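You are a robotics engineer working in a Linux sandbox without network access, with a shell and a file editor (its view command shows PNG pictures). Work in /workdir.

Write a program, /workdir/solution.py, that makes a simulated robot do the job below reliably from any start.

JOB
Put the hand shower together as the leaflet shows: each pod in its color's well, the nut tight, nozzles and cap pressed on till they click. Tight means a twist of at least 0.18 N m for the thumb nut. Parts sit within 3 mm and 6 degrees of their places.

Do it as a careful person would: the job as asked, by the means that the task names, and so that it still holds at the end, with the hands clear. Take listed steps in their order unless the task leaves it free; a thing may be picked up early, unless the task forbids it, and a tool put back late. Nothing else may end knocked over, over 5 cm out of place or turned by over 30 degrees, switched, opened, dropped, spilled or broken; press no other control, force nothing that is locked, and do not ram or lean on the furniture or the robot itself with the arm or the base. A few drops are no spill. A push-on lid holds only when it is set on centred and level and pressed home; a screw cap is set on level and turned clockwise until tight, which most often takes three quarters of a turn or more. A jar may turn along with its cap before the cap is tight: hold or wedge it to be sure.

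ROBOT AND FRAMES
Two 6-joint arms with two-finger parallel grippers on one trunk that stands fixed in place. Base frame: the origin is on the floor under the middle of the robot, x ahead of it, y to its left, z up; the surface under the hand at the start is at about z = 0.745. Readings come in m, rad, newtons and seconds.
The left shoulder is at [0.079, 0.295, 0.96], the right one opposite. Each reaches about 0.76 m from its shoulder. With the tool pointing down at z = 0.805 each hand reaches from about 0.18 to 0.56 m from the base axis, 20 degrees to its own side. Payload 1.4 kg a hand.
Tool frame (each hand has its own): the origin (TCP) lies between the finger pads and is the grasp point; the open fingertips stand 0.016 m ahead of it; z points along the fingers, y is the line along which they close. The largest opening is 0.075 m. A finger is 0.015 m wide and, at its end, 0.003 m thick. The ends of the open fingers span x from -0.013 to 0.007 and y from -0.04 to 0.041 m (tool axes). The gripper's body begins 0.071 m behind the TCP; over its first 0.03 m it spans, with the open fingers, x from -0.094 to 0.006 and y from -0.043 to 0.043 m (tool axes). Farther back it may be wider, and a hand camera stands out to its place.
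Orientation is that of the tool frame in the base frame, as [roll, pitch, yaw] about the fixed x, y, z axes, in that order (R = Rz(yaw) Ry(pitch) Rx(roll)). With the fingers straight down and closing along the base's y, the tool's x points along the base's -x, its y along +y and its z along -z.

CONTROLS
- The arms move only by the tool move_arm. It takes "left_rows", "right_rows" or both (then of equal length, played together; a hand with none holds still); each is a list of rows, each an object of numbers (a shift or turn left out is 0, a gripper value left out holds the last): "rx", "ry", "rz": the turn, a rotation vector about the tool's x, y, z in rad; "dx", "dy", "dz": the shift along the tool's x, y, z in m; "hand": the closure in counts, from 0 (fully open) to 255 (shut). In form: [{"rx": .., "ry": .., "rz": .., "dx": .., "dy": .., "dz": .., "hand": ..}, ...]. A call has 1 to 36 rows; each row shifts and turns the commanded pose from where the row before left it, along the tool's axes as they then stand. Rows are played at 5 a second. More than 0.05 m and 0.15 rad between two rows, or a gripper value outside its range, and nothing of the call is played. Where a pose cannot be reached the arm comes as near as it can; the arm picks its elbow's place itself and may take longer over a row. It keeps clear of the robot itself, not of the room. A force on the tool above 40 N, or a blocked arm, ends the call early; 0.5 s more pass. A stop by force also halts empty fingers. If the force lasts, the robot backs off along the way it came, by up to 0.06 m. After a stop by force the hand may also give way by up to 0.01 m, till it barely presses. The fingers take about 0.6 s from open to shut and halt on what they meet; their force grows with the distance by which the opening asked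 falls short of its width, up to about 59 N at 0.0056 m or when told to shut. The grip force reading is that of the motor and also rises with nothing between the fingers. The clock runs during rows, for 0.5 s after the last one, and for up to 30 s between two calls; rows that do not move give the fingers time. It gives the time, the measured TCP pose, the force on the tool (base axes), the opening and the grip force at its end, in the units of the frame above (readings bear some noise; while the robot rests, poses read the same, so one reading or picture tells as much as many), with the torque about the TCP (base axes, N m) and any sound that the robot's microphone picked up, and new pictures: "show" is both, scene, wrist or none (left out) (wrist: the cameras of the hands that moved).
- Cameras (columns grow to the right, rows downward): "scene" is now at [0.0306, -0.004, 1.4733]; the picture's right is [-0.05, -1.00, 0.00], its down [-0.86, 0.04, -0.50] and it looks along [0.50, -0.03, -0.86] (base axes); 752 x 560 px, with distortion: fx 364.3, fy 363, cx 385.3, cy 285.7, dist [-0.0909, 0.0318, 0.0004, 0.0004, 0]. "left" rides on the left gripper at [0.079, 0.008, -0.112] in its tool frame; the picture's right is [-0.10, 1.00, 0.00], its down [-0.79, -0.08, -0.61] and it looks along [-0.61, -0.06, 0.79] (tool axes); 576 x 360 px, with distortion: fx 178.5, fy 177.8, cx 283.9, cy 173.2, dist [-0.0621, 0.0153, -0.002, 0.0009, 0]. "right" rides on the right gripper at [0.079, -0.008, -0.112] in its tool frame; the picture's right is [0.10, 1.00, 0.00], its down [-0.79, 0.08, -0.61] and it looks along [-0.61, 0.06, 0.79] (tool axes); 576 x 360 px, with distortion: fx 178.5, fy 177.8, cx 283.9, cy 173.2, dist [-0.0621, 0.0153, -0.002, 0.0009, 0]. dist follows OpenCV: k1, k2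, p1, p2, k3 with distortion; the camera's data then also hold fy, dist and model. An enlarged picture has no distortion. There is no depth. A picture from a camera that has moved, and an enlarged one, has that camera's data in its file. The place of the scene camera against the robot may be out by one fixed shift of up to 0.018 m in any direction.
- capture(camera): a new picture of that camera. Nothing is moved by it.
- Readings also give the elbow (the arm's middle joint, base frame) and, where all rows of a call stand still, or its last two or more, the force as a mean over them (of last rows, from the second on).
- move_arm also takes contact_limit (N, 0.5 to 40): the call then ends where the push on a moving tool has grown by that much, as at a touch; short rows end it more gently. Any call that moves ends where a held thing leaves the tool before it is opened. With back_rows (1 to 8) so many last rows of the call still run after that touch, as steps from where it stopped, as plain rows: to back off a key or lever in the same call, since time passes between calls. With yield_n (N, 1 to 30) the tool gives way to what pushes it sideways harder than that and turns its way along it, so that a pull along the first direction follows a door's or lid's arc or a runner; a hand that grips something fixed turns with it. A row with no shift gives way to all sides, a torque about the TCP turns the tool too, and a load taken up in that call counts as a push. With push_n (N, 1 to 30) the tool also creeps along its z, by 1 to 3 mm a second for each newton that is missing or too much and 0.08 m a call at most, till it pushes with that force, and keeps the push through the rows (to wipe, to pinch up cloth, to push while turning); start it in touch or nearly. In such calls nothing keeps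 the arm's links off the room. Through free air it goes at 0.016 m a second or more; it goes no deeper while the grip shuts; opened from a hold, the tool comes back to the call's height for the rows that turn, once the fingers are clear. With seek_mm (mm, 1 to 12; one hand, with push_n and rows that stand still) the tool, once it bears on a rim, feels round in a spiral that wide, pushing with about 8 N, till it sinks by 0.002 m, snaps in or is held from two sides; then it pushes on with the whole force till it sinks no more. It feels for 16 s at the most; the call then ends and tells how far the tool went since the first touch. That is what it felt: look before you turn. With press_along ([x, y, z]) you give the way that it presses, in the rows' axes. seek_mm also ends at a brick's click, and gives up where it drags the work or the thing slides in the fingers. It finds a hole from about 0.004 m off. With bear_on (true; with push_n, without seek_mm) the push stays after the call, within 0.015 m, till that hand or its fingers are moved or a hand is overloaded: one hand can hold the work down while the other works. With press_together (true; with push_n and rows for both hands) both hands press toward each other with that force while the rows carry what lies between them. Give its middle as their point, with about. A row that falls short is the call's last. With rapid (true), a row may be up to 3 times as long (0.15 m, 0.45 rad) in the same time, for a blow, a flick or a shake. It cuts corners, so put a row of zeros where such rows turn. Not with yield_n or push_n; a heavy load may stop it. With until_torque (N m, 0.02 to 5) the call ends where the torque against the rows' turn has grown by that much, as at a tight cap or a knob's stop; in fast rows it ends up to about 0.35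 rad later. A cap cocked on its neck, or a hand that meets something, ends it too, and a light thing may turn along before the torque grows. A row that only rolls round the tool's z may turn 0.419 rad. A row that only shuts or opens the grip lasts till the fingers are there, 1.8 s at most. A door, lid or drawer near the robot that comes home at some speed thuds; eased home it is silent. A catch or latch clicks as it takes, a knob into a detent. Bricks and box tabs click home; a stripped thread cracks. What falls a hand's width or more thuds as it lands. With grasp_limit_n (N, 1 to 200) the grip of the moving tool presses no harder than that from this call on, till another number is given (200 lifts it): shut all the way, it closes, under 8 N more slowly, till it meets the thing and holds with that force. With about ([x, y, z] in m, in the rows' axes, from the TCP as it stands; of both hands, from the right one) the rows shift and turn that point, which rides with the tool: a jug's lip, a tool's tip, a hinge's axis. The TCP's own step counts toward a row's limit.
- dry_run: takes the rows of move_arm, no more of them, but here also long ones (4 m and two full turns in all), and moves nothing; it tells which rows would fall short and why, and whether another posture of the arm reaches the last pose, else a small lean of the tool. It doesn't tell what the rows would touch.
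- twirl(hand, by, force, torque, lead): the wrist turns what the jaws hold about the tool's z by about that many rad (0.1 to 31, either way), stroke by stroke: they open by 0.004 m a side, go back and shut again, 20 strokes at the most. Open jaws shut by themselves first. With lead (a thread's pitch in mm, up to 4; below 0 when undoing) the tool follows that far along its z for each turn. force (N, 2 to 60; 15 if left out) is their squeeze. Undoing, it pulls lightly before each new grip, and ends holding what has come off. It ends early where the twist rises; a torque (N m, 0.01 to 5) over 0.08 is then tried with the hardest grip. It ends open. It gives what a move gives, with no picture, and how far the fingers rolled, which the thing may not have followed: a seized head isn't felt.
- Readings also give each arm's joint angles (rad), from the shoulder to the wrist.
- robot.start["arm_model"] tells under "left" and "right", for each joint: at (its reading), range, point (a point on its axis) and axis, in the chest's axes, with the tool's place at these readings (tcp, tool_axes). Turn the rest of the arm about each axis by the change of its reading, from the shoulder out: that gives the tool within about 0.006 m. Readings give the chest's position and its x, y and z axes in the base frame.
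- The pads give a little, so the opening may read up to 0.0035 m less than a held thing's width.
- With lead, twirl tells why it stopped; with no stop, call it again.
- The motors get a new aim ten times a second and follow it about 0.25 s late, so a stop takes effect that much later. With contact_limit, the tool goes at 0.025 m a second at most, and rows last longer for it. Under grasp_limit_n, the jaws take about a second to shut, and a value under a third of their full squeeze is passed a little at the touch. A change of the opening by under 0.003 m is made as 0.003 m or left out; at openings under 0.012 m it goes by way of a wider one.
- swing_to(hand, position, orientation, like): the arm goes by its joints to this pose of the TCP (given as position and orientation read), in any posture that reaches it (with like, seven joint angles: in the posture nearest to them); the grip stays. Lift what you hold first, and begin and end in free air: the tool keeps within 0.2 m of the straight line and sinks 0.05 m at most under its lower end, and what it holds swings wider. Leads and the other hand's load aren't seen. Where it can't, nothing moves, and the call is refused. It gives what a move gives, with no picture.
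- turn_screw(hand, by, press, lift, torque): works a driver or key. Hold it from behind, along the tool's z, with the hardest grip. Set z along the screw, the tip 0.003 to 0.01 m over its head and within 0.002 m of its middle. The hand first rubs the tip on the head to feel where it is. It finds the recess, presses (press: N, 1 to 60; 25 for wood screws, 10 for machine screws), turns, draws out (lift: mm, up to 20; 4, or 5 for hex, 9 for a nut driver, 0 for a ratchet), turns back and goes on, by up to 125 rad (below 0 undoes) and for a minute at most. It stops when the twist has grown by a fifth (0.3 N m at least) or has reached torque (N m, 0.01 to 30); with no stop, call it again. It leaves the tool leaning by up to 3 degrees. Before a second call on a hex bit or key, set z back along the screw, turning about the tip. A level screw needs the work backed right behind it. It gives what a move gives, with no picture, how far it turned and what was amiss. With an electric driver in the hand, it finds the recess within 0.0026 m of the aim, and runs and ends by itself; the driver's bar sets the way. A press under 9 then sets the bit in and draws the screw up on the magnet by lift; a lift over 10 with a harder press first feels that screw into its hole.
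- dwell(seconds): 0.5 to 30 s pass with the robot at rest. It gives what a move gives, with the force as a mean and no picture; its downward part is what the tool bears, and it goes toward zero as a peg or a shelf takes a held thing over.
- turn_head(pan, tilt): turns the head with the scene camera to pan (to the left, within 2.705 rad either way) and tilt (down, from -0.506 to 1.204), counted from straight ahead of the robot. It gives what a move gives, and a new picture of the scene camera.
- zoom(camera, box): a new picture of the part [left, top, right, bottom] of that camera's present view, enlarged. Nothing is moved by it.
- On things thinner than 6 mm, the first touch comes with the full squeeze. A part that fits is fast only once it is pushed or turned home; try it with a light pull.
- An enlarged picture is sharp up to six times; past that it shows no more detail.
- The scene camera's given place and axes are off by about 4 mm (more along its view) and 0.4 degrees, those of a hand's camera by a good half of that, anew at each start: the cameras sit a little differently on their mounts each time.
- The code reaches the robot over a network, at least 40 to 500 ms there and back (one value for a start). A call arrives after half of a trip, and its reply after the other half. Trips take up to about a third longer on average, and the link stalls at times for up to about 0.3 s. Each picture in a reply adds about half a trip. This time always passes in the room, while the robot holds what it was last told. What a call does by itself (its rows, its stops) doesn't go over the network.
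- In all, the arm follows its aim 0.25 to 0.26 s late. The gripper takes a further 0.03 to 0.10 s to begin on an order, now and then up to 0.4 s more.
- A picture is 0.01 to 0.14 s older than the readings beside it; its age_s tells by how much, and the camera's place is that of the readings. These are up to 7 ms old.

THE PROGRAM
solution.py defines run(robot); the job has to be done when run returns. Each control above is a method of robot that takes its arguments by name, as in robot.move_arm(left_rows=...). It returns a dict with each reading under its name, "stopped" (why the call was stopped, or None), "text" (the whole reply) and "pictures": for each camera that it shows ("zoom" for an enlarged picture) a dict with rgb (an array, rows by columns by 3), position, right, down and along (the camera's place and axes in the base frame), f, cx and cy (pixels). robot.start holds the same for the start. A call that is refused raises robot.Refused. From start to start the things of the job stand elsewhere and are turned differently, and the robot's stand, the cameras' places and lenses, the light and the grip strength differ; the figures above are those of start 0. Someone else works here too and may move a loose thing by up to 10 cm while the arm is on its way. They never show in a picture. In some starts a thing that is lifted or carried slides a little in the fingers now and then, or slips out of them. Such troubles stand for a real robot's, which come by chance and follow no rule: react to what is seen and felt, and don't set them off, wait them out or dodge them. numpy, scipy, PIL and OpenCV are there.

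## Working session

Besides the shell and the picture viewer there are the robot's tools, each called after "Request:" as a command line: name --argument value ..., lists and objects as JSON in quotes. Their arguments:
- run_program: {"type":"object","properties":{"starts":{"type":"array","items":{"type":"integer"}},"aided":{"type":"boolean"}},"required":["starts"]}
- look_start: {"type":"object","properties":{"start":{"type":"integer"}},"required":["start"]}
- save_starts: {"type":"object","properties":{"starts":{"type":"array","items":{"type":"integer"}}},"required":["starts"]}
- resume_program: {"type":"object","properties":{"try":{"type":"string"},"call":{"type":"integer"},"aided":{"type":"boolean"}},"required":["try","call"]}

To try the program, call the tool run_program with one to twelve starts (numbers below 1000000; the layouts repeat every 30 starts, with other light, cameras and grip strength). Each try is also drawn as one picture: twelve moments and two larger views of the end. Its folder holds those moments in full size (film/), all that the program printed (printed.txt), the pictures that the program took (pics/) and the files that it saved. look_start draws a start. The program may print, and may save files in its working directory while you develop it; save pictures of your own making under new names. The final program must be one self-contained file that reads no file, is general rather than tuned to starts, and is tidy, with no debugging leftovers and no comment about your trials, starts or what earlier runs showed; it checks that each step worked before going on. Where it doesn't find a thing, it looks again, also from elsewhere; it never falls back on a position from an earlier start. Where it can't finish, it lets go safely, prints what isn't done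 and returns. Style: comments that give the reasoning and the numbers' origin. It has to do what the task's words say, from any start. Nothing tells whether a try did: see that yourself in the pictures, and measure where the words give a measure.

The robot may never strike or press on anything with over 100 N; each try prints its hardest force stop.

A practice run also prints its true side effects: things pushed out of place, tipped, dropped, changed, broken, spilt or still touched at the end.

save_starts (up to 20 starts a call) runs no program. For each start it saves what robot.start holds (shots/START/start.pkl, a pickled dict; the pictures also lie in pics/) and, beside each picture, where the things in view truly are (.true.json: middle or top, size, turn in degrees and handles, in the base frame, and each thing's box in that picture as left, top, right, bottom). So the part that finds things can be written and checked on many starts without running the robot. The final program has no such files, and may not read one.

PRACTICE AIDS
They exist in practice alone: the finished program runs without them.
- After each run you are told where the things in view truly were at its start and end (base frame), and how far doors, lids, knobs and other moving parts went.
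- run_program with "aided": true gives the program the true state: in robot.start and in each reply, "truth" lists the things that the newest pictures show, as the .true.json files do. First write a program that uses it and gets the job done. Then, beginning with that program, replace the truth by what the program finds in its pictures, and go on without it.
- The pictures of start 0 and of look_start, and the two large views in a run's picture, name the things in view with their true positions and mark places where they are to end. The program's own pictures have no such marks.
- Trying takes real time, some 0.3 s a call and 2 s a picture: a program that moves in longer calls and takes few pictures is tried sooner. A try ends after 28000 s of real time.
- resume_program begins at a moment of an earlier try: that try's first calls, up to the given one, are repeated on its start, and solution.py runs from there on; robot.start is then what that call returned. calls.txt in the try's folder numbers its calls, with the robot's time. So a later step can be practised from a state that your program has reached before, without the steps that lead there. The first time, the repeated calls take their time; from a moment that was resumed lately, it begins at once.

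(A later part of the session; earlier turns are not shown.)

```bash
cd /workdir && cat parts/70_plan.py parts/80_job.py
```

```text
# ---------------------------------------------------------------- choosing how to grip and go

def around(part_pose, kind, margin):
    """Points round a part, for framing it in a picture."""
    reach = kind.radius * MM + margin
    return apply(part_pose, [(*reach * ray(angle), z) for angle in np.arange(8) * np.pi / 4
                             for z in (0, kind.height * MM)])


class Planner:
    """Chooses hands, grips, paths and places by reach and clearance."""
    TILTS = np.array([0, 8, 16, 24, 32, 40, 46, 50, 53]) * DEG
    STEEPEST = 17 * DEG      # a part held more aslant than this is not fitted but gripped anew
    GAPE = 7 * MM            # between each pad and a part as the fingers go down round it
    RELEASE = 3.5 * MM       # and as they leave it
    OVER = 16 * MM           # height at which a hand or a held part arrives over its target

    def __init__(self, table, hands):
        self.table, self.hands = table, hands
        self.tried = []          # poses in which a hand has gone for a part

    def cost(self, hand, poses, high, skin, without, spare=1.0):
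        """Cost of working at tool poses that are approached from `high`; inf where it cannot be."""
        cost = np.full(len(poses), np.inf)
        over_table = (poses[:, 2, :3] @ skin[skin[:, 2] < 0].T).min(1) + poses[:, 2, 3] - TABLE
        # Dry runs show that the robot's body keeps the wrist, 0.2 m up the tool, beyond x = 0.21 m.
        free = (over_table > 8 * MM) & (high[:, 0, 3] - 0.2 * high[:, 0, 2] > 0.21)
        if not free.any():
            return cost
        out = poses[:, :3, 3] - (*hand.hub, 0)
        out *= (1, 1, 0) / np.linalg.norm(out[:, :2], axis=1, keepdims=True)
        # The pose has to stay in reach when the camera has corrected it by a centimetre.
        q, room = hand.chain.solve(hand.asked(shifted([poses, high], spare * 12 * MM * out)))
        room = room.reshape(2, -1).min(0)
        for i in np.flatnonzero(free & (room > spare * 0.08)):
            gap = self.table.clearance([poses[i], (poses[i] + high[i]) / 2], skin, without).min()
            if gap > spare * 1.5 * MM:
                cost[i] = (0.3 * abs(q[i, 5]) + 2 * max(0, 0.3 - room[i])
                           + 0.25 * max(0, 10 - gap / MM, 14 - over_table[i] / MM))
        return cost

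    def grasp(self, part, yaw, tilt, side):
        """The tool's pose round a part; the fingers lean by `tilt` toward `yaw` from the part's."""
        kind = part.kind
        axes = turn(UP * (part.yaw + yaw)) @ turn((0, -tilt, 0)) @ DOWN
        tip = np.r_[part.xy, TABLE + kind.tip * MM]
        if part.tilt:
            tip = apply(part.pose, kind.waist) + axes @ (Hand.TIP - Hand.PADS[:3, 3])
        # Leaning dips the corner of the fingertips, which lies 5.5 mm off their middle.
        tip[2] = max(tip[2], TABLE + (2.5 + 5.5 * max(0, np.sin(tilt))) * MM)
        return frame(tip + axes @ ((0, side * kind.offset * MM, 0) - Hand.TIP), axes)

    def approach(self, kind):
        """How far the fingers come down from where they first see a part."""
        return (max(kind.height, 26) - kind.tip) * MM + self.OVER

    def grasps(self, hand, part, spare=1.0):
        """Ways for a hand to take a part, cheapest first: (cost, yaw, tilt, side)."""
        kind = part.kind
        yaws, tilts = bearing(part.xy - hand.hub) - part.yaw + np.arange(-105, 106, 15) * DEG, self.TILTS
        if kind is SHOWER:
            # With the pads along the handle its weight cannot swivel the post between them.
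            yaws = np.array([-90, 90]) * DEG
        if part.tilt:
            # The hand stands a part up by swinging from one lean to the opposite one.
            yaws, tilts = (0, np.pi) if part.tilt < 180 else yaws, np.r_[tilts, -37 * DEG, -40 * DEG]
        ways = list(itertools.product(yaws, tilts, (1, -1) if kind.offset else (1,)))
        poses = np.array([self.grasp(part, *way) for way in ways])
        skin = Fingers(kind.width * MM + 2 * self.GAPE).skin(hand.mount)
        costs = self.cost(hand, poses, backed(poses, self.approach(kind)), skin, (part,), spare)
        sight_line = np.linspace(hand.mount[:3, 3], Hand.PADS[:3, 3], 12)
        for i in np.flatnonzero(np.isfinite(costs)):
            hidden = self.table.clearance(poses[i], sight_line, (part,))[0] < 0
            # If the part is still there, then that way of gripping it has failed.
            failed = sum(norm(pose[:3, 3] - poses[i, :3, 3]) < 0.02 and norm(pose - poses[i]) < 0.5
                         for pose in self.tried)
            costs[i] += abs(ways[i][1]) / DEG / 8 + 3 * hidden + failed
        return [(costs[i], *ways[i]) for i in np.argsort(costs) if np.isfinite(costs[i])]

    def setting(self, hand, part, grip, target, spare=1.0):
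        """The cheapest way to set a held part on a target: cost and the part's yaw."""
        yaws = target.yaws
        poses = np.array([target.tool(part, grip, yaw, target.height) for yaw in yaws])
        skin = np.vstack([Fingers(part.kind.width * MM + 2 * gap).skin(hand.mount)
                          for gap in (0, self.RELEASE)])
        high = shifted(poses, UP * (target.over - target.height))
        costs = self.cost(hand, poses, high, skin, (part,), spare)
        return costs.min(), yaws[costs.argmin()]

    def transfer(self, part, target, steepest=np.pi, spare=1.0):
        """The cheapest (hand, way of gripping) that takes a part to a target, or None."""
        options = [(cost, hand, way) for hand in self.hands
                   for cost, *way in self.grasps(hand, part, spare) if way[1] <= steepest]
        best, choice = np.inf, None
        for cost, hand, way in sorted(options, key=lambda option: option[0]):
            if cost < best:
                grip = inverse(self.grasp(part, *way)) @ part.pose
                cost += self.setting(hand, part, grip, target)[0]
                if cost < best:
                    best, choice = cost, (hand, way)
        return choice

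    def handy(self, kind, spot, tilt):
        """The yaws in which to lay a part down so that a hand can tip it further up from there."""
        def tips(yaw):
            return bool(self.transfer(Part(kind, spot, yaw, tilt), Target(spot, ROUND, 90 * (tilt > 95))))

        if tilt % 180:
            return ROUND[[tips(yaw) for yaw in ROUND]]
        return ROUND if not tilt or tips(0) else []

    def hook(self, part, yaw, tilt, roll, short):
        """The pose in which the shut fingers, leaning toward `yaw`, reach over a part's top edge.

        Their sloping side then pushes that edge down and back, along a line that meets the table
        under the part, so that it slides and does not tip. Where the arm is too `short` for that,
        the fingertips press on the part's near side and take it along by friction.
        """
        *_, inner, outer, _, top = max(part.shape.tubes, key=lambda tube: (tube[5], tube[3]))
        beyond, touch = -inner if inner > 10 else outer, (1, -3.5 * np.sign(roll), 7.5)
        if part.tilt % 180:
            beyond, top = part.kind.radius - 2, np.ptp(apply(part.pose, part.shape.skin())[:, 2]) / MM - 2
        if short:
            radius, top = part.shape.rim()
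            beyond, touch = min(0, 10 - radius), (5.5, -2.5 * np.sign(roll), 15.5)
        axes = turn(UP * yaw) @ turn((0, -tilt, 0)) @ DOWN @ turn(UP * roll)
        return frame(np.r_[part.xy, TABLE] + (np.r_[beyond * ray(yaw), top] - axes @ touch) * MM, axes)

    def dragging(self, hand, part, length):
        """The cheapest way to drag a part inward: the arguments for `hook`, or None."""
        out = bearing(part.xy - hand.hub)
        tubes = self.table.tubes(without=(part,))

        def crowding(yaw):
            path = part.xy - np.outer((0.3, 0.65, 1), length * ray(yaw))
            gaps = np.linalg.norm(path[:, None] - tubes[:, :2], axis=2) - tubes[:, 3]
            return abs(yaw - out) + 100 * max(0, (part.kind.radius + 20) * MM - gaps.min())

        # Rolled a quarter turn, the hand can lean far without its camera meeting the table.
        ways = list(itertools.product(out + np.arange(-80, 81, 10) * DEG,
                                      np.array([0, 20, 40, 52, 60, 66]) * DEG, (-90 * DEG, 90 * DEG), (0, 1)))
        poses = np.array([self.hook(part, *way) for way in ways])
        ends = shifted(poses, [(*-length * ray(way[0]), 0) for way in ways])
        costs = self.cost(hand, poses, ends, Fingers(0).skin(hand.mount), (part,), spare=0.3)
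        costs += [crowding(yaw) + 2 * abs(tilt - 60 * DEG) + 5 * short for yaw, tilt, _, short in ways]
        return ways[costs.argmin()] if np.isfinite(costs.min()) else None

    def route(self, hand, goal):
        """A path to a true pose: the lowest one that passes well over everything."""
        skin = hand.skin(max(hand.width, 30 * MM))
        without = (hand.held,)
        ends = np.array([hand.true, goal])
        wanted = min(20 * MM, self.table.clearance(ends, skin, without).min() - 2 * MM)
        last = hand.reach(hand.asked(goal))[0]
        best, path = -np.inf, None
        for rise in (0, 0.025, 0.05, 0.08, 0.12, 0.17):
            stops = [hand.q]
            for end in ends:
                lift = ends[:, 2, 3].min() + rise - end[2, 3]
                if lift > 0:
                    q, room = hand.chain.solve(hand.asked(hand.raised(end, lift)))
                    stops += list(q[room > 0])
            legs = list(zip(stops, stops[1:] + [last]))
            fine = np.vstack([hand.between(*leg, pace=0.3) for leg in legs])
            poses = [hand.truly(pose, hand.error) for pose in hand.chain.forward(fine)[0]]
            lowest = min(apply(pose, skin)[:, 2].min() for pose in poses) - TABLE
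            gap = min(lowest + 10 * MM, self.table.clearance(poses, skin, without).min())
            if gap > best:
                best, path = gap, np.vstack([hand.between(*leg) for leg in legs])
            if gap >= wanted:
                break
        return path


@dataclass
class Target:
    """Where and how a part is to be set."""
    xy: np.ndarray
    yaws: np.ndarray         # that it may have there
    tilt: int = 0
    height: float = 0.0      # above the table
    over: float = 50 * MM    # height at which it arrives

    def tool(self, part, grip, yaw, height):
        """The pose of a tool that holds a part here; a lying one is rolled so that the hand is on top."""
        roll = -bearing(grip[2, :2]) if self.tilt % 180 else 0
        return (standing(self.xy, yaw, height) @ part.kind.resting(self.tilt * DEG)
                @ frame(axes=turn(UP * roll)) @ inverse(grip))


# ---------------------------------------------------------------- looking round and moving parts

class Handler:
    """Finds, takes and sets down parts; one hand works at a time while the other waits aside."""

    def __init__(self, robot):
        self.robot = robot
        self.hands = [Hand(robot, side) for side in ('left', 'right')]
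        self.table = Table()
        self.planner = Planner(self.table, self.hands)
        self.out = list(self.hands)      # hands that are over the table
        self.todo = list(ORDER)
        self.seats = []
        self.well_colours = None

    def travel(self, hand, goal):
        self.park(but=hand)
        if not self.out:
            hand.anchor()
        self.out = [hand]
        hand.follow(self.planner.route(hand, goal))

    def park(self, but=None):
        """Take hands aside, out of each other's way and of the scene camera's view."""
        for hand in [hand for hand in self.out if hand is not but]:
            outward = np.sign(hand.hub[1])
            rest = frame((*hand.hub + (0.07, outward * 0.2), TABLE + 0.235),
                         turn(UP * outward * 50 * DEG) @ DOWN)
            hand.follow(self.planner.route(hand, rest))
            self.out.remove(hand)

    def overview(self, camera, lens, **options):
        """The table from a camera's present place, from tiles that are enlarged three times."""
        area = np.linspace(Overview.NEAR_RIGHT, Overview.FAR_LEFT, 5).T
        marks = [(x, y, TABLE) for x, y in itertools.product(*area)]
        pixels = lens.project(apply(inverse(lens.pose), marks)).clip(0, lens.size)
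        size = lens.size / 3
        corners = [np.linspace(low, high - step, int(np.ceil((high - low) / step - 1e-6)))
                   for low, high, step in zip(pixels.min(0), pixels.max(0), size)]
        boxes = [np.r_[corner, corner + size].tolist() for corner in itertools.product(*corners)]
        return Overview([self.robot.zoom(camera=camera, box=box)['pictures']['zoom'] for box in boxes],
                        **options)

    def survey(self):
        """Look the table over for all parts; the body and the one that is next have to be found."""
        table, most = self.table, 0
        self.park()
        for pan in (0.0, 0.35, -0.35):
            view = self.overview('scene', Lens(self.robot.turn_head(pan=pan, tilt=0.95)['pictures']['scene']))
            found = view.find(self.todo, assembled(self.seats), table.vacant)
            bodies = [part for part in found if part.kind is SHOWER]
            if bodies and len(found) > most:
                most, table.body = len(found), bodies[0]
                table.loose = [part for part in found if part is not table.body]
                table.bare, (table.inland, table.others) = view.bare, view.ground(found)
                if not self.seats:
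                    self.well_colours = view.well_colours(table.body)
            if most > len(self.todo):
                return
        if not most:
            raise Trouble('the body is not to be seen')
        if any(part.kind is self.todo[0] for part in table.loose):
            return
        # The hands' cameras see behind the things that hide a part from the head.
        for hand, aside in itertools.product(self.hands, (0.06, 0.3)):
            self.travel(hand, frame((0.36, np.sign(hand.hub[1]) * aside, TABLE + 0.2), DOWN))
            lens = Lens(self.robot.capture(camera=hand.side)['pictures'][hand.side])
            view = self.overview(hand.side, lens, correction=hand.true @ hand.mount @ inverse(lens.pose),
                                 bare=table.bare)
            for part in view.find(self.todo, table.body.shape, table.vacant):
                if part.kind is self.todo[0] and norm(part.xy - table.body.xy) > 0.06:
                    part.doubt = 12 * MM
                    return table.loose.append(part)
        raise Trouble(f'the {self.todo[0].name} is not to be seen')

    def sight(self, hand, part, doubt, any_way_up=False):
        """Measure a part on the table with a hand's camera; gives the picture."""
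        part.doubt = max(part.doubt, doubt)
        margin = 3 * np.sqrt(part.doubt ** 2 + hand.doubt[0, 0]) + 8 * MM
        picture = hand.look(around(part.pose, part.kind, margin))
        news = any_way_up and part.kind.rests and hand.recognise(picture, part)
        if not hand.measure(picture, part):
            self.table.vacant.append(part.xy)
            raise Trouble(f'the {part.kind.name} is not where it was')
        if news:
            raise Tipped(f'the {part.kind.name} lies {part.tilt} degrees from upright')
        return picture

    def check_hold(self, hand, picture=None):
        """Measure how the held part sits in the fingers; it must not have swivelled much."""
        kind, before = hand.held.kind, hand.grip
        if not hand.spans(kind):
            raise Trouble(f'the {kind.name} is not in the fingers')
        found = picture and hand.feel(picture, 0.7 * MM)
        found = found or hand.feel(hand.look(around(hand.carried, kind, 9 * MM)), 2.5 * MM)
        if not found or lean(inverse(before) @ hand.grip) > 8 * DEG:
            raise Trouble(f'the {kind.name} has shifted in the fingers')

    def approach(self, hand, part, pose):
        """Bring the open fingers above a pose at a part, and measure the part."""
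        self.travel(hand, backed(pose, self.planner.approach(part.kind)))
        if not hand.calibrated:
            hand.calibrate()
        hand.open(part.kind.width * MM + 2 * self.planner.GAPE)
        self.sight(hand, part, 5 * MM, any_way_up=True)

    def take(self, hand, part, way):
        kind, planner = part.kind, self.planner
        planner.tried.append(planner.grasp(part, *way))
        self.approach(hand, part, planner.tried[-1])
        goal, misses = planner.grasp(part, *way), []
        for back in (planner.approach(kind) - 8 * MM, *[12 * MM] * 5):
            hand.descend(backed(goal, back), goal, misses)
            self.sight(hand, part, 2.5 * MM)
            goal = planner.grasp(part, *way)
            miss = inverse(hand.true) @ goal
            across, along = miss[:2, 3], miss[2, 3]
            if norm(across) < 6 * MM and abs(along) < 2 * MM and lean(miss) < 1.5 * DEG:
                if norm(across) > 1.5 * MM:
                    hand.inch(hand.true[:2, :2] @ across, Hand.TIP)
                # The pads overlap a nozzle's band by only 7 mm.
                if abs(goal[2, 3] - hand.true[2, 3]) < 2 * MM:
                    break
        hand.shut()
        hand.held, hand.grip = part, inverse(hand.true) @ part.pose
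        hand.grip[1, 3] = -way[2] * kind.offset * MM
        hand.lift(45 * MM)
        self.check_hold(hand)

    def over(self, hand, target):
        """Carry the held part to above a target; gives the yaw that it is to have there."""
        for spare in (1, 0.1):
            cost, yaw = self.planner.setting(hand, hand.held, hand.grip, target, spare)
            if np.isfinite(cost):
                self.travel(hand, target.tool(hand.held, hand.grip, yaw, target.over))
                return yaw
        raise Trouble(f'the {hand.held.kind.name} cannot be set down as it is held')

    def let_go(self, hand):
        hand.relax()
        hand.open(hand.width + 2 * self.planner.RELEASE + 2 * MM)
        hand.held = None

    def put(self, hand, target):
        """Set the held part down on the table."""
        part = hand.held
        yaw = self.over(hand, target)
        hand.feel(hand.look(around(hand.carried, part.kind, 9 * MM)), 1.5 * MM)
        hand.move(target.tool(part, hand.grip, yaw, 8 * MM), step=10 * MM, settle=False)
        hand.move(target.tool(part, hand.grip, yaw, -5 * MM), step=3 * MM, settle=False, rest=1)
        if hand.carried[2, 3] - TABLE - part.kind.resting(target.tilt * DEG)[2, 3] > 8 * MM and hand.force[2] > 8:
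            raise Trouble(f'something is under the {part.kind.name}')
        part.xy, part.tilt = apply(hand.carried, part.kind.waist)[:2], target.tilt
        part.yaw = bearing(hand.carried[:2, 2 if part.tilt % 180 else 0])
        self.let_go(hand)
        hand.lift(self.planner.approach(part.kind))
        self.sight(hand, part, 4 * MM, any_way_up=True)

    def free_spots(self, part, hands, keep_off=(), tilt=0):
        """Targets on free table where one of these hands, upright, can take a part; best first."""
        table = self.table
        spots = np.mgrid[0.2:0.56:0.015, -0.5:0.5:0.015].reshape(2, -1).T
        tubes = np.vstack([table.tubes(without=(part,)), *keep_off])
        gap = np.linalg.norm(spots[:, None] - tubes[:, :2], axis=2) - tubes[:, 3]
        gap = (gap - 25 * MM * (tubes[:, 4] > TABLE + 0.05)).min(1)
        gap = np.minimum(gap, table.margin(spots) + 10 * MM) - part.kind.radius * MM
        away = np.min([np.abs(np.linalg.norm(spots - hand.hub, axis=1) - 0.36) for hand in hands], axis=0)
        cost = (np.maximum(0, 0.045 - gap) * 10 + np.maximum(0, away - 0.07) * 5
                + np.linalg.norm(spots - part.xy, axis=1))
        cost[gap < 18 * MM] = np.inf
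        for _ in range(12):
            if np.isfinite(cost.min()):
                spot = spots[cost.argmin()]
                yaws = self.planner.handy(part.kind, spot, tilt)
                if len(yaws):
                    yield Target(spot, yaws, tilt)
                cost[np.linalg.norm(spots - spot, axis=1) < 0.04] = np.inf

    def shift(self, part, targets):
        """Move a part to the first of these targets that a hand can take it to; tells if one could."""
        for spare, target in ((spare, target) for target in targets for spare in (1, 0.3)):
            choice = self.planner.transfer(part, target, spare=spare)
            if choice:
                self.take(choice[0], part, choice[1])
                self.put(choice[0], target)
                return True
        return False

    def drag(self, part):
        """Draw a part that no grip reaches nearer, with the shut fingers hooked over it."""
        planner, length = self.planner, 75 * MM
        for hand in sorted(self.hands, key=lambda hand: norm(part.xy - hand.hub)):
            way = planner.dragging(hand, part, length)
            if way:
                break
        else:
            raise Trouble(f'there is no way to move the {part.kind.name}')
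        self.approach(hand, part, planner.hook(part, *way))
        hand.open(0)
        misses = []
        for _ in range(6):
            hover = shifted(planner.hook(part, *way), np.r_[-hand.drift(Hand.TIP), 1] * 12 * MM)
            hand.descend(backed(hover, 10 * MM), hover, misses)
            self.sight(hand, part, 2.5 * MM)
            miss = planner.hook(part, *way)[:3, 3] - hand.true[:3, 3]
            if norm(miss[:2] + miss[2] * hand.drift(Hand.TIP)) < 2.5 * MM:
                break
        for _ in range(3):
            # At this reach the shoulder sticks so hard that one dip may fall short.
            gap = hand.true[2, 3] - planner.hook(part, *way)[2, 3]
            if gap > 2 * MM:
                hand.dip(gap + 1 * MM, Hand.TIP)
        pull = np.r_[-length * ray(way[0]), 0]
        hand.move(shifted(hand.true, pull), step=5 * MM, settle=False, push=1.5)
        part.xy = part.xy + pull[:2]
        hand.relax()
        hand.lift(35 * MM)
        self.sight(hand, part, 8 * MM, any_way_up=True)

    def ferry(self, part, hands, keep_off=()):
        """Bring a part to stand upright on a free spot within easy reach of one of these hands."""
        for _ in range(5):
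            # A hand tips a part by a quarter turn at most; failing that, it lays it more handily.
            tilts = [tilt for tilt in (0, *part.kind.rests) if 0 <= part.tilt - tilt < 95]
            if not any(self.shift(part, self.free_spots(part, hands, keep_off, tilt)) for tilt in tilts):
                self.drag(part)
            elif not part.tilt:
                return
        raise Trouble(f'the {part.kind.name} cannot be gripped')

    def withdraw(self):
        """After trouble: get the hands clear, and put back what one of them still holds."""
        for hand in self.out:
            part = hand.held
            if not part or hand.width < 4 * MM:
                self.let_go(hand)
            low = apply(hand.true, hand.skin(hand.width))[:, 2].min() - TABLE
            if low < 0.1:
                # Higher than the finished shower, whatever the hand was in or beside.
                hand.lift(0.105 - low)
            if hand.held:
                yaws = np.array([part.yaw]) if part.kind is SHOWER else ROUND
                spots = [part.xy] + [target.xy for target in self.free_spots(part, [hand])]
                for tilt, spot in itertools.product((0, *part.kind.rests), spots):
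                    target = Target(spot, yaws, tilt)
                    if np.isfinite(self.planner.setting(hand, part, hand.grip, target, 0.1)[0]):
                        return self.put(hand, target)
                raise Trouble(f'there is no place for the {part.kind.name}')
```

```bash
cd /workdir && cat parts/90_steps.py; cat dev/trace.py; cat dev/j1.py; cat build.py
```

```text
# ---------------------------------------------------------------- the leaflet's steps

class Job(Handler):
    SWEEP = 105 * DEG    # the wrist rolls this far either way; its limit is 118 degrees
    THREAD = 6.1         # mm that the nut is screwed down, at 1 mm a turn
    TIGHT = 0.29         # N m: the 0.18 asked for, and three times the reading's noise on top

    def __init__(self, robot):
        super().__init__(robot)
        self.turned = 0.0        # by how much (rad) the nut has been turned
        self.twists = [0.0]      # with which it has resisted, step by step
        self.tight = False

    def work(self):
        self.persist(self.survey)
        self.persist(self.register)
        self.persist(self.place_body)
        while self.todo:
            self.persist(self.assemble)
            if self.seats[-1].kind is THUMB:
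                self.persist(self.tighten)
        self.park()

    def persist(self, step):
        """Do a step; after trouble clear the hands, look again and try anew."""
        lost = False
        for _ in range(10):
            try:
                if lost:
                    self.withdraw()
                    self.survey()
                    lost = False
                return step()
            except Tipped as news:
                print(f'Seen: {news}.')
            except (Trouble, self.robot.Refused) as trouble:
                lost = True
                print(f'Trouble: {trouble}.')
                for hand in self.out:
                    hand.mistrust(5 * MM, 3 * MM, 1 * DEG)
        raise Hopeless

    def register(self):
        """Find the scene camera's error on the body, which cannot be mistaken for a neighbour."""
        body, seen_at = self.table.body, self.table.body.xy
        for hand in self.hands:
            hand.forget()
        ways = [(cost, hand, way) for hand in self.hands for cost, *way in self.planner.grasps(hand, body)]
        if not ways:
            raise Trouble('the body is out of reach')
        _, first, way = min(ways, key=lambda option: option[0])
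        self.approach(first, body, self.planner.grasp(body, *way))
        # If someone has moved the body meanwhile, that shift would pass for the camera's error.
        self.survey()
        if norm(self.table.body.xy - seen_at) > 4 * MM:
            raise Trouble('the body has been moved')
        for hand in set(self.hands) - {first}:
            hand.error[:2], hand.doubt[:2, :2] = first.error[:2], np.eye(2) * (7 * MM) ** 2

    # -- step 1: the body goes where upright hands can work on it

    def work_places(self):
        """Places for the body, best first, each with the parts that are in the way there."""
        table, body = self.table, self.table.body
        loose = np.array([(*part.xy, part.kind.radius * MM) for part in table.loose])
        found = []
        for x, y, twist in np.mgrid[0.28:0.52:0.01, -0.15:0.151:0.015, -24:25:8].reshape(3, -1).T:
            there = Part(SHOWER, (x, y), body.yaw + twist * DEG)
            # An upright hand reaches 0.48 m from its arm's hub.
            near, far = sorted(norm(there.xy - hand.hub) for hand in self.hands)
            spine = there.xy + np.outer(np.arange(0, 0.21, 0.02), ray(there.yaw))
            radius = np.where(np.arange(len(spine)) == 0, 62 * MM, 13 * MM)
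            if near > 0.445 or (table.margin(spine) < radius).any():
                continue
            other_gaps, gaps = ((np.linalg.norm(spine[:, None] - things[:, :2], axis=2)
                                 - radius[:, None] - things[:, 2]).min(0)
                                for things in (table.others[:, [0, 1, 3]], loose))
            if other_gaps.min(initial=1) < 0.04:
                continue
            cost = (40 * max(0, near - 0.42) + 25 * max(0, far - 0.44) + 40 * max(0, far - 0.48)
                    + np.where(gaps < 0.016, 1.2, 20 * np.maximum(0, 0.03 - gaps)).sum()
                    + abs(twist) / 100 + 0.5 * norm(there.xy - body.xy))
            found.append((cost, there, [part for part, gap in zip(table.loose, gaps) if gap < 0.016]))
        return [place[1:] for place in sorted(found, key=lambda place: place[0])]

    def place_body(self):
        body = self.table.body
        for there, in_the_way in self.work_places()[:40]:
            target = Target(there.xy, np.array([there.yaw]), over=55 * MM)
            if norm(there.xy - body.xy) < 15 * MM and not in_the_way:
                return
            for part in in_the_way:
                self.ferry(part, self.hands, [there.tubes()])
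            if self.shift(body, [target]):
                return
        raise Trouble('there is no place for the body')

    # -- steps 2 to 9: a part goes into its seat

    def free_seats(self, kind):
        places = [np.zeros(2)]
        if kind in PODS:
            places = [WELLS[self.well_colours.index(kind)]]
        if kind is SPRAY:
            twist = next(seat.twist for seat in self.seats if seat.kind is FRONT)
            places = [hole for hole in HOLES @ turn(UP * twist)[:2, :2].T
                      if all(norm(hole - seat.xy) > 10 for seat in self.seats if seat.kind is SPRAY)]
        return [Seat(kind, place, kind.seat) for place in places]

    def target(self, seat):
        body = self.table.body
        yaws = body.yaw + np.arange(4) * np.pi / 2 if seat.kind is FRONT else ROUND
        top = body.shape.tubes[:, 5].max() * MM
        return Target(seat.pose(body)[:2, 3], yaws, height=seat.height * MM, over=top + 14 * MM)

    def fetch(self, kind):
        """Take a part in such a way that it can be fitted; gives the hand and the seat."""
        parts = sorted((part for part in self.table.loose if part.kind is kind),
                       key=lambda part: norm(part.xy - self.table.body.xy))
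        if not parts:
            raise Trouble(f'the {kind.name} has not been seen')
        seats = self.free_seats(kind)
        fitter = min(self.hands, key=lambda hand: min(norm(self.target(seat).xy - hand.hub) for seat in seats))
        for _ in range(3):
            for seat in seats:
                choice = self.planner.transfer(parts[0], self.target(seat), self.planner.STEEPEST)
                if choice and not parts[0].tilt:
                    self.take(choice[0], parts[0], choice[1])
                    return choice[0], seat
            self.ferry(parts[0], [fitter])
        raise Trouble(f'no hand can take the {kind.name} to the body')

    def peek(self, hand, seat):
        """The face plate hides the body from the camera, so it is held aside for the look."""
        def above(aside=0):
            pose = seat.pose(self.table.body, self.target(seat).over)
            return shifted(pose, aside) @ inverse(hand.grip)

        away = bearing(-hand.true[:2, 0])
        asides = [55 * MM * np.r_[ray(away + angle * DEG), 0]
                  for angle in (0, 45, -45, 90, -90, 135, -135)]
        aside = asides[np.argmax(hand.can_reach([above(1.2 * aside) for aside in asides]))]
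        # The hand arrives in the direction in which it will return, so that the backlash stays put.
        hand.move(above(), above(1.2 * aside), above(aside), step=12 * MM)
        self.sight(hand, self.table.body, 5 * MM)
        hand.move(above(), step=12 * MM)

    def gauge(self, hand, seat):
        """See the held part and the body in one picture: the way to its seat, and its height."""
        body, kind = self.table.body, seat.kind
        picture = hand.look(np.vstack([around(hand.carried, kind, 5 * MM),
                                       around(seat.pose(body), kind, 12 * MM)]))
        self.check_hold(hand, picture)
        if kind is not FRONT and not hand.measure(picture, body):
            self.sight(hand, body, 6 * MM)
        return seat.pose(body)[:2, 3] - hand.carried[:2, 3], hand.carried[2, 3] - TABLE

    def align(self, hand, seat, level):
        """Hold the part just above `level`, so that a dip takes it into its seat; gives its height."""
        foot = hand.grip[:3, 3]

        def hover(rise=0.0):
            # A move ends within 2 mm of its height as a rule, but now and then 7 mm lower.
            there = seat.pose(self.table.body, level + 8 * MM + rise)
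            return shifted(there, (*-8 * MM * hand.drift(foot), 0)) @ inverse(hand.grip)

        misses, shortfalls, far_off = [], [], True
        hand.descend(hover(8 * MM), hover(), misses)
        for attempts_left in range(6, -1, -1):
            miss, height = self.gauge(hand, seat)
            miss -= (height - level) * hand.drift(foot)
            if not far_off:
                shortfalls.append(miss)
            askew = turn_vector(hover()[:3, :3] @ hand.true[:3, :3].T)
            askew[2] *= bool(seat.kind.symmetry)
            far_off = norm(miss) > 5 * MM or not 0 < height - level < 13 * MM or norm(askew) > 2 * DEG
            if not attempts_left or not far_off and norm(miss) < 0.9 * MM:
                return height
            if far_off:
                hand.descend(hover(12 * MM), hover(), misses)
            else:
                hand.inch(miss + aim_off(shortfalls), foot)

    def lower(self, hand, seat, height):
        hand.move(seat.pose(self.table.body, height) @ inverse(hand.grip), step=3 * MM, settle=False, rest=2)

    def works_in(self, hand, seat, level):
        """Stir the part until it has sunk below `level`; tells whether it has."""
        for effort in range(4):
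            miss, height = self.gauge(hand, seat)
            if height < level or effort == 3 or norm(miss) > 6 * MM:
                return height < level
            if effort:
                hand.press(1 + 2 * effort)
            # The face plate's square hole has to meet the post's corners, too.
            wiggle = (5 + 2 * effort) * DEG if seat.kind is FRONT else 0
            hand.stir(miss, hand.grip[:3, 3], (8 + 4 * effort) * MM, wiggle)

    def slides_home(self, hand, seat):
        """Lead a loosely fitting part past its narrow places and down; tells whether it went."""
        first, *later = ((seat.height + entry) * MM for entry in seat.kind.entries)
        hand.dip(self.align(hand, seat, first) - first + 6 * MM, hand.grip[:3, 3])
        # Only the readings tell the face plate's height, and under load they are up to 3 mm low.
        sunk = 4 * MM if seat.kind is FRONT else 1.2 * MM
        if not self.works_in(hand, seat, first - sunk):
            return False
        for level in later:
            self.lower(hand, seat, level - 8 * MM)
            if not self.works_in(hand, seat, level - sunk):
                return False
        if seat.kind is THUMB:
            seat.height += self.THREAD
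        self.lower(hand, seat, (seat.height - 4) * MM)
        return self.works_in(hand, seat, (seat.height + 3) * MM)

    def clicks_home(self, hand, seat):
        """Set a nozzle or the cap on and press until it clicks; tells whether it did."""
        level = (seat.height + seat.kind.entries[0]) * MM
        hand.clicked = False
        hand.dip(self.align(hand, seat, level) - level + 5 * MM, hand.grip[:3, 3])
        miss, _ = self.gauge(hand, seat)
        for radius in (6 * MM, 10 * MM):
            if norm(miss) > 1.5 * MM:
                hand.stir(miss, hand.grip[:3, 3], radius)
                miss, _ = self.gauge(hand, seat)
        # They click at 10 to 14 N; the wrist buckles above 25 N.
        for force in (8, 14, 19, 23):
            if norm(miss) < 2.2 * MM and not hand.clicked:
                hand.press(force)
        if not hand.clicked:
            # A click between two calls can go unheard, and then lifting would take the shower along.
            miss, height = self.gauge(hand, seat)
            return hand.clicked or norm(miss) < 1.5 * MM and height < (seat.height + 1.3) * MM
        return True

    def rise_of(self, hand, seat):
        """Look at a part that has been let go: how far it is above its seat (inf if it is not there)."""
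        body = self.table.body
        rest = assembled(other for other in self.seats if other is not seat)
        body.shape = rest + seat.kind.shape.moved(*seat.xy, seat.height, seat.twist)
        try:
            offset = hand.inspect(self.sight(hand, body, 3 * MM), body, seat, rest)
            if offset is not None and seat.kind.symmetry:
                seat.twist += offset[1]
        finally:
            body.shape = assembled(self.seats)
        return np.inf if offset is None else offset[0]

    def assemble(self):
        kind, body = self.todo[0], self.table.body
        hand, seat = self.fetch(kind)
        part = hand.held
        seat.twist = self.over(hand, self.target(seat)) - body.yaw
        self.check_hold(hand)
        for _ in range(3):
            seat.height = kind.seat
            if kind is FRONT:
                self.peek(hand, seat)
            else:
                self.sight(hand, body, 5 * MM)
            if self.clicks_home(hand, seat) if kind.clicks else self.slides_home(hand, seat):
                self.let_go(hand)
                gripped_at = hand.true
                hand.lift(30 * MM)
                rise = self.rise_of(hand, seat)
                if rise < 2.5 * MM or kind.clicks:
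                    self.seats.append(seat)
                    self.todo.pop(0)
                    self.table.loose.remove(part)
                    body.shape = assembled(self.seats)
                    return
                hand.move(gripped_at)
                hand.shut()
                hand.held = part
                self.check_hold(hand)
            hand.lift((kind.seat + kind.entries[0] + 12) * MM + TABLE - hand.carried[2, 3])
        raise Trouble(f'the {kind.name} does not go home')

    # -- step 7: the nut is turned home

    def tighten(self):
        """Screw the nut down stroke by stroke, regripping it, until the twist is enough."""
        body, nut = self.table.body, self.seats[-1]
        hand = min(self.hands, key=lambda hand: norm(body.xy - hand.hub))
        outward = bearing(body.xy - hand.hub)

        def tool(axis, roll, tip):
            axes = turn(UP * (outward + roll)) @ DOWN
            return frame(np.r_[axis, TABLE + tip] - axes @ Hand.TIP, axes)

        def arc(axis, end, tips, step):
            """A path from the present roll to `end`, in rows of `step` (rad)."""
            start = wrap(bearing(-hand.true[:2, 0]) - outward)
            rows = np.linspace((start, tips[0]), (end, tips[1]), int(abs(end - start) / step) + 2)
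            return hand.reach(hand.asked([tool(axis, *row) for row in rows[1:]]))

        self.travel(hand, tool(body.xy, self.SWEEP, (nut.height + 30) * MM))
        if not hand.calibrated:
            hand.calibrate()
        hand.open((THUMB.width + 18) * MM)
        self.sight(hand, body, 5 * MM)
        twists, free = self.twists, (self.THREAD - 0.75) * 2 * np.pi
        idle = []        # what the wrist's own friction adds to the twist
        for _ in range(20):
            # The fingertips stay well above the face plate's hub, which is as wide as the nut.
            tip = (nut.height + 5) * MM
            hand.follow(np.vstack([
                arc(body.xy, self.SWEEP, (tip + 4 * MM, tip + 12 * MM), 0.14),
                hand.reach(hand.asked([tool(body.xy, self.SWEEP, tip + up * MM) for up in (8, 4, 1, 0)]))]))
            rise = self.rise_of(hand, nut)
            if np.isinf(rise):
                raise Trouble('the thumb nut is not to be seen on its rod')
            nut.height += rise / MM / 2
            hand.shut()
            if not hand.spans(THUMB):
                raise Trouble('the thumb nut is not in the fingers')
            # The pads have centred the hand on the nut; across them the picture tells where it is.
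            *axis, tip = apply(hand.true, Hand.TIP) - UP * TABLE
            axis += hand.true[:2, 0] * (hand.true[:2, 0] @ (body.xy - axis))
            roll, strained = self.SWEEP, 0.0
            while roll > -self.SWEEP and strained < 50 * DEG and twists[-1] < self.TIGHT:
                # The twist rises over some 35 degrees, and then the body would turn along.
                rising = max(twists[-2:]) > 0.08
                step = 6 * DEG if rising else max(25 * DEG, free - self.turned)
                strained += step * rising
                end, fast = max(roll - step, -self.SWEEP), step > 25 * DEG
                try:
                    # Pushing down holds the body on the table.
                    hand.follow(arc(axis, end, (tip, tip), 0.13 if fast else 0.07), settle=False, rest=1,
                                push=7 + 10 * strained, **{'until_torque': 0.22} if fast else {})
                    twists.append(hand.twist - np.median(idle or [0.05]))
                except Stopped:
                    end = wrap(bearing(-hand.true[:2, 0]) - outward)
                    twists.append(0.1)
                if fast and twists[-1] < 0.08:
                    idle.append(hand.twist)
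                self.turned += roll - end
                nut.height = max(THUMB.seat, nut.height - (roll - end) / (2 * np.pi))
                roll = end
                say('  roll %.0f twist %.2f h %.1f turned %.2f' % (roll / DEG, twists[-1], nut.height, self.turned / 2 / np.pi), handstate(hand))  # DEV
            hand.relax()
            hand.open((THUMB.width + 18) * MM)
            if twists[-1] >= (self.TIGHT if strained < 50 * DEG else 0.22):
                hand.lift(25 * MM)
                nut.height = THUMB.seat
                # A nut that has jammed on its way down twists as hard as a tight one.
                self.tight = self.rise_of(hand, nut) < 2.5 * MM or self.turned > free
                break
        if not self.tight:
            raise Trouble('the thumb nut does not get tight')


def run(robot):
    job = Job(robot)
    try:
        job.work()
        print('The hand shower is assembled.')
    except Hopeless:
        with contextlib.suppress(Trouble, Tipped, robot.Refused):
            job.withdraw()
        with contextlib.suppress(Trouble, robot.Refused):
            job.park()
        left = [kind.name for kind in job.todo] + ['tightening the nut'] * (not job.tight)
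        print('Not done:', ', '.join(left) or 'taking the hands aside')
import re,copy,pickle,os,time,functools,traceback
np.set_printoptions(precision=1,suppress=True,linewidth=200,floatmode='fixed')
_log=open('log.txt','w',buffering=1);_state=dict(calls=0,clock=0,pics=0,depth=0,truth=None)
os.makedirs('fit',exist_ok=True)
def say(*a): print('%3d %5.0f'%(_state['calls'],_state['clock']),' '*_state['depth'],*a,file=_log)
class Spy:
    def __init__(s,r): s._r=r;s.start=r.start;s.Refused=r.Refused
    def __getattr__(s,n):
        f=getattr(s._r,n)
        def g(**k):
            r=f(**k);_state['calls']+=1;_state['clock']=r.get('clock',_state['clock'])
            if r.get('truth'): _state['truth']=r['truth']
            if r.get('pictures'): _state['pics']+=1
            if r.get('stopped'): say('STOPPED',r['stopped'])
            if r.get('heard') and n in ('zoom','capture'): say('HEARD in',n,r['heard'])
            odd=[l for l in r['text'].splitlines() if not re.match(r'(left|right)(_(position|orientation|force|mean force|wrist_torque|width|grip_force|joint angles|elbow):| joints allow)|clock|chest|head |truth|stops so far|picture',l)] if n not in('zoom','capture') else []
            if odd: say('TEXT',n,odd,[k for k in r if not k.startswith(('left','right','clock','chest','head ','stopped','text','pictures','heard'))])
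            return r
        return g
def short(v):
    if isinstance(v,Hand): return v.side
    if isinstance(v,Part): return '%s@%s%s'%(v.kind.name,v.xy*1e3,'/%d'%v.tilt if v.tilt else '')
    if isinstance(v,Kind): return v.name
    if isinstance(v,Seat): return v.kind.name
    if isinstance(v,Target): return 'T%s/%d'%(v.xy*1e3,v.tilt)
    if isinstance(v,np.ndarray) and v.shape==(4,4): return str((v[:3,3]-[0,0,TABLE])*1e3)
    if isinstance(v,np.ndarray) and v.ndim==1 and len(v)<4 and abs(v).max()<1: return str(v*1e3)
    if isinstance(v,float): return '%.4g'%v
    if isinstance(v,(list,tuple)): return '('+','.join(short(x) for x in v[:4])+')'
    return str(v)[:40]
def traced(cls,names,after=None):
    for n in names.split():
        if not hasattr(cls,n): continue
        def mk(f,n):
            @functools.wraps(f)
            def g(self,*a,**k):
                if not after: say(n,*map(short,a))
                _state['depth']+=1
                try: r=f(self,*a,**k)
                except Exception as e:
                    _state['depth']-=1;say('!!',n,repr(e)[:150]);raise
                _state['depth']-=1
                if after: say(n,*after(self,a,r))
                return r
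            return g
        setattr(cls,n,mk(getattr(cls,n),n))
def handstate(h):
    r=h.reply;s='tcp%s'%((h.true[:3,3]-[0,0,TABLE])*1e3)
    if h.held: s+=' foot%s lean %.1f'%((h.carried[:3,3]-[0,0,TABLE])*1e3,lean(h.carried)/DEG)
    return s+' F%s Mz %.2f w %.1f'%(np.array(r.get(h.side+'_mean force',r[h.side+'_force'])),r[h.side+'_wrist_torque'][2],h.width*1e3)
_fit=Picture.fit
def fit(self,shape,pose_of,cov,hidden=None,blind=None,**k):
    m=_fit(self,shape,pose_of,cov,hidden,blind,**k);_state['match']=m
    if self.size[0]<1000 and not _state.get('quiet'):
        if not hasattr(self,'im'): self.im=np.clip(255*(self.rgb/255.)**0.7,0,255).astype(np.uint8);self.n=0;self.name='fit/%03d'%_state['calls'];self.rec=[]
        T=pose_of(m.x);P,D=shape.edges(inverse(T)[:3,3])
        if hidden is not None: P=P[~hidden(T,P)]
        col=[(0,255,0),(255,0,255),(255,255,0),(0,255,255)][self.n%4]
        for u in self.project(apply(T,P))[::2]: cv2.circle(self.im,tuple(int(round(a*16)) for a in u),10,col,-1,cv2.LINE_AA,4)
        cv2.putText(self.im,'%s q%.2f'%(self.name[4:],m.quality),(4,14+14*self.n),0,0.45,col,1,cv2.LINE_AA);self.n+=1
        cv2.imwrite(self.name+'.jpg',self.im[...,::-1],[cv2.IMWRITE_JPEG_QUALITY,92])
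        self.rec.append(dict(T=T,x=m.x,cov=cov,q=m.quality,T0=pose_of(0*m.x),hand=_state.get('hand')))
        pickle.dump(dict(pic=_state['pics'],f=self.focal,c=self.centre,rgb=self.rgb.astype(np.uint8),rec=self.rec,truth=_state['truth']),open(self.name+'.pkl','wb'))
    return m
Picture.fit=fit
_stances=Part.stances
_rec=Hand.recognise
def recognise(self,picture,part):
    _state['quiet']=1
    try: return _rec(self,picture,part)
    finally: _state['quiet']=0
Hand.recognise=recognise
_screens=Hand.screens
def screens(self,picture,with_held):
    _state['hand']=dict(side=self.side,width=self.width,mount=self.mount,grip=self.grip,held=self.held and self.held.kind.name,true=self.true,with_held=with_held)
    return _screens(self,picture,with_held)
Hand.screens=screens
def _view(s): cv2.imwrite('fit/view%03d.jpg'%_state['calls'],s.rgb[...,::-1].astype(np.uint8));return ''
def _m(): m=_state['match'];return 'q%.2f'%m.quality
traced(Job,'survey approach take put ferry place_body assemble slides_home clicks_home peek tighten drag erect withdraw tamp')
traced(Hand,'inspect',lambda s,a,r:(a[2].kind.name,_m(),_state['match'].x*[1e3,1e3,1e3,1/DEG],'model h %.1f'%a[2].height))
traced(Overview,'find',lambda s,a,r:(_view(s),len(r),*map(short,r)))
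traced(Job,'travel',lambda s,a,r:(a[0].side,'to',short(a[1]),handstate(a[0])))
traced(Hand,'move',lambda s,a,r:('to',short(a[-1]),handstate(s)))
traced(Hand,'inch',lambda s,a,r:(a[0]*1e3,handstate(s)))
traced(Hand,'shut press twist stir dip',lambda s,a,r:(*map(short,a),handstate(s)))
traced(Hand,'recognise',lambda s,a,r:(r,a[1].tilt,'%.0f'%(a[1].yaw/DEG)))
traced(Picture,'busyness',lambda s,a,r:(a[1],'%.2f'%r))
traced(Job,'gauge',lambda s,a,r:(r[0]*1e3,'h %.1f'%(r[1]*1e3),handstate(a[0])))
traced(Hand,'calibrate',lambda s,a,r:(_m(),_state['match'].x*1e3))
traced(Hand,'measure',lambda s,a,r:(a[1].kind.name,_m(),'dx',_state['match'].x*[1e3,1e3,1/DEG,1e3,1e3,1e3,1/DEG,1/DEG,1/DEG],'at',a[1].xy*1e3,'%.1f'%(a[1].yaw/DEG),'err',s.error*[1e3,1e3,1e3,1/DEG,1/DEG,1/DEG]))
traced(Hand,'feel',lambda s,a,r:(_m(),'dx',_state['match'].x*np.repeat([1e3,1/DEG],3),'grip',s.grip[:3,3]*1e3))
_moves=[];_follow=Arm.follow
def follow(self,path,settle=True,**o):
    if 1: return _follow(self,path,settle,**o)
    d=dict(side=self.side,q0=self.q,aim0=self.aim,path=np.array(path),aims=self.leads(path),settle=settle,held=getattr(self,'held',None) and self.held.kind.name,call=_state['calls'])
    _follow(self,path,settle,**o);d.update(q=self.q,J=self.jacobian);_moves.append(d);pickle.dump(_moves,open('moves.pkl','wb'))
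Arm.follow=follow
_KINDS=[SHOWER,*PODS,SPACER,PLATE,WHEEL,FRONT,THUMB,SPRAY,COVER]
def _enc(v,memo):
    if isinstance(v,Kind): return ('K',_KINDS.index(v))
    if isinstance(v,Hand) and memo.get('top'): return ('H',v.side)
    if isinstance(v,(Part,Shape,Table,Seat)):
        if id(v) in memo: return ('R',id(v))
        memo[id(v)]=1;return ('O',type(v).__name__,id(v),{k:_enc(x,memo) for k,x in vars(v).items()})
    if isinstance(v,(list,tuple,set)): return ('L',type(v).__name__,[_enc(x,memo) for x in v])
    if isinstance(v,dict): return ('D',[(_enc(k,memo),_enc(x,memo)) for k,x in v.items()])
    return ('V',v)
def _dec(e,memo):
    t=e[0]
    if t=='K': return _KINDS[e[1]]
    if t=='H': return memo[e[1]]
    if t=='R': return memo[e[1]]
    if t=='O':
        o=object.__new__(globals()[e[1]]);memo[e[2]]=o;e[1]=='Part' and setattr(o,'tilt',0);vars(o).update({k:_dec(x,memo) for k,x in e[3].items()});return o
    if t=='L': return dict(list=list,tuple=tuple,set=set)[e[1]](_dec(x,memo) for x in e[2])
    if t=='D': return {_dec(k,memo):_dec(x,memo) for k,x in e[1]}
    return e[1]
def checkpoint(job,tag=''):
    memo=dict(top=1);st={k:v for k,v in job.robot.start.items() if k!='pictures'}
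    st['pictures']={c:{**p,'rgb':np.zeros((*p['rgb'].shape[:2],0))} for c,p in job.robot.start['pictures'].items()}
    job.table.inland=job.table.inland.astype(np.float16);d=dict(start=st,job={k:_enc(v,memo) for k,v in vars(job).items() if k not in('robot','hands','planner','scout')},
      hands=[{k:_enc(v,memo) for k,v in vars(h).items() if k not in('robot','reply','chain','lens')} for h in job.hands])
    pickle.dump(d,open('ck_%d.pkl'%_state['calls'],'wb'));say('CHECKPOINT',tag)
def restore(robot,path):
    d=pickle.load(open(path,'rb'));spy=Spy(robot);spy.start=d['start'];job=Job(spy);memo={h.side:h for h in job.hands}
    for k,e in d['job'].items():
        v=_dec(e,memo)
        if k=='table': vars(job.table).update(vars(v))
        else: setattr(job,k,v)
    r=spy.dwell(seconds=0.5)
    for h,hd in zip(job.hands,d['hands']): vars(h).update({k:_dec(e,memo) for k,e in hd.items()});h.read(r)
    return job


_persist=Job.persist
def persist(self,step):
    _persist(self,step);checkpoint(self,step.__name__+' '+(self.seats[-1].kind.name if self.seats else ''))
Job.persist=persist
def print(*a,file=None):
    import builtins
    if file is None: say('PRINT',*a)
    builtins.print(*a,file=file)
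_run=run
def run(robot):
    try: _run(Spy(robot))
    except Exception: say(traceback.format_exc()[-900:]);raise
__name__='x'
exec(open('/workdir/dev/h3.py').read())
import time
eye=np.array(pickle.load(open('runs/025_start42/survey.pkl','rb'))['tiles'][0]['position'])
K={'body':SHOWER,'white':PODS[0],'black':PODS[1],'orange':PODS[2],'spacer':SPACER,'spreader':PLATE,'rotor':WHEEL,'face':FRONT,'nozzle':SPRAY,'nut':THUMB,'cap':COVER}
_rate=Overview.rate
def rate(s,p,d): p.q=_rate(s,p,d);return p.q
Overview.rate=rate
for f in sys.argv[1:]:
    n=int(f.split('start')[1].split('/')[0]);truth=json.load(open(f'/workdir/shots/{n%30}/pics/000_scene.true.json'))['things']
    ov=view(f,eye);F=ov.find(ORDER,BODY,[]);out=[]
    for p in F:
        c=[(norm(np.array(t['centre'][:2])-(0.0745*ray(t['yaw']*DEG) if p.kind is SHOWER else 0)-p.xy),t['tilt']) for t in truth if any(w in t['name'] and k is p.kind for w,k in K.items())]
        e,tl=min(c) if c else (9,0)
        if e>0.03 or tl or p.tilt or p.q<0.5: out.append('%s q%.2f e%.0f tilt %d/%d'%(p.kind.name,p.q,e*1e3,p.tilt,tl))
    print(f[5:18],len(F),out,flush=True)
import sys,glob,re
# usage: build.py [final] [extra files appended]
args=sys.argv[1:]; final='final' in args
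src=''.join(open(f).read() for f in sorted(glob.glob('parts/*.py')))
if final: src=''.join(l for l in src.splitlines(True) if '# DEV' not in l)
for f in args:
    if f.endswith('.py'): src+='\n\n'+open(f).read()
open('solution.py','w').write(src)
compile(src,'solution.py','exec'); print(len(src.splitlines()),'lines')
```

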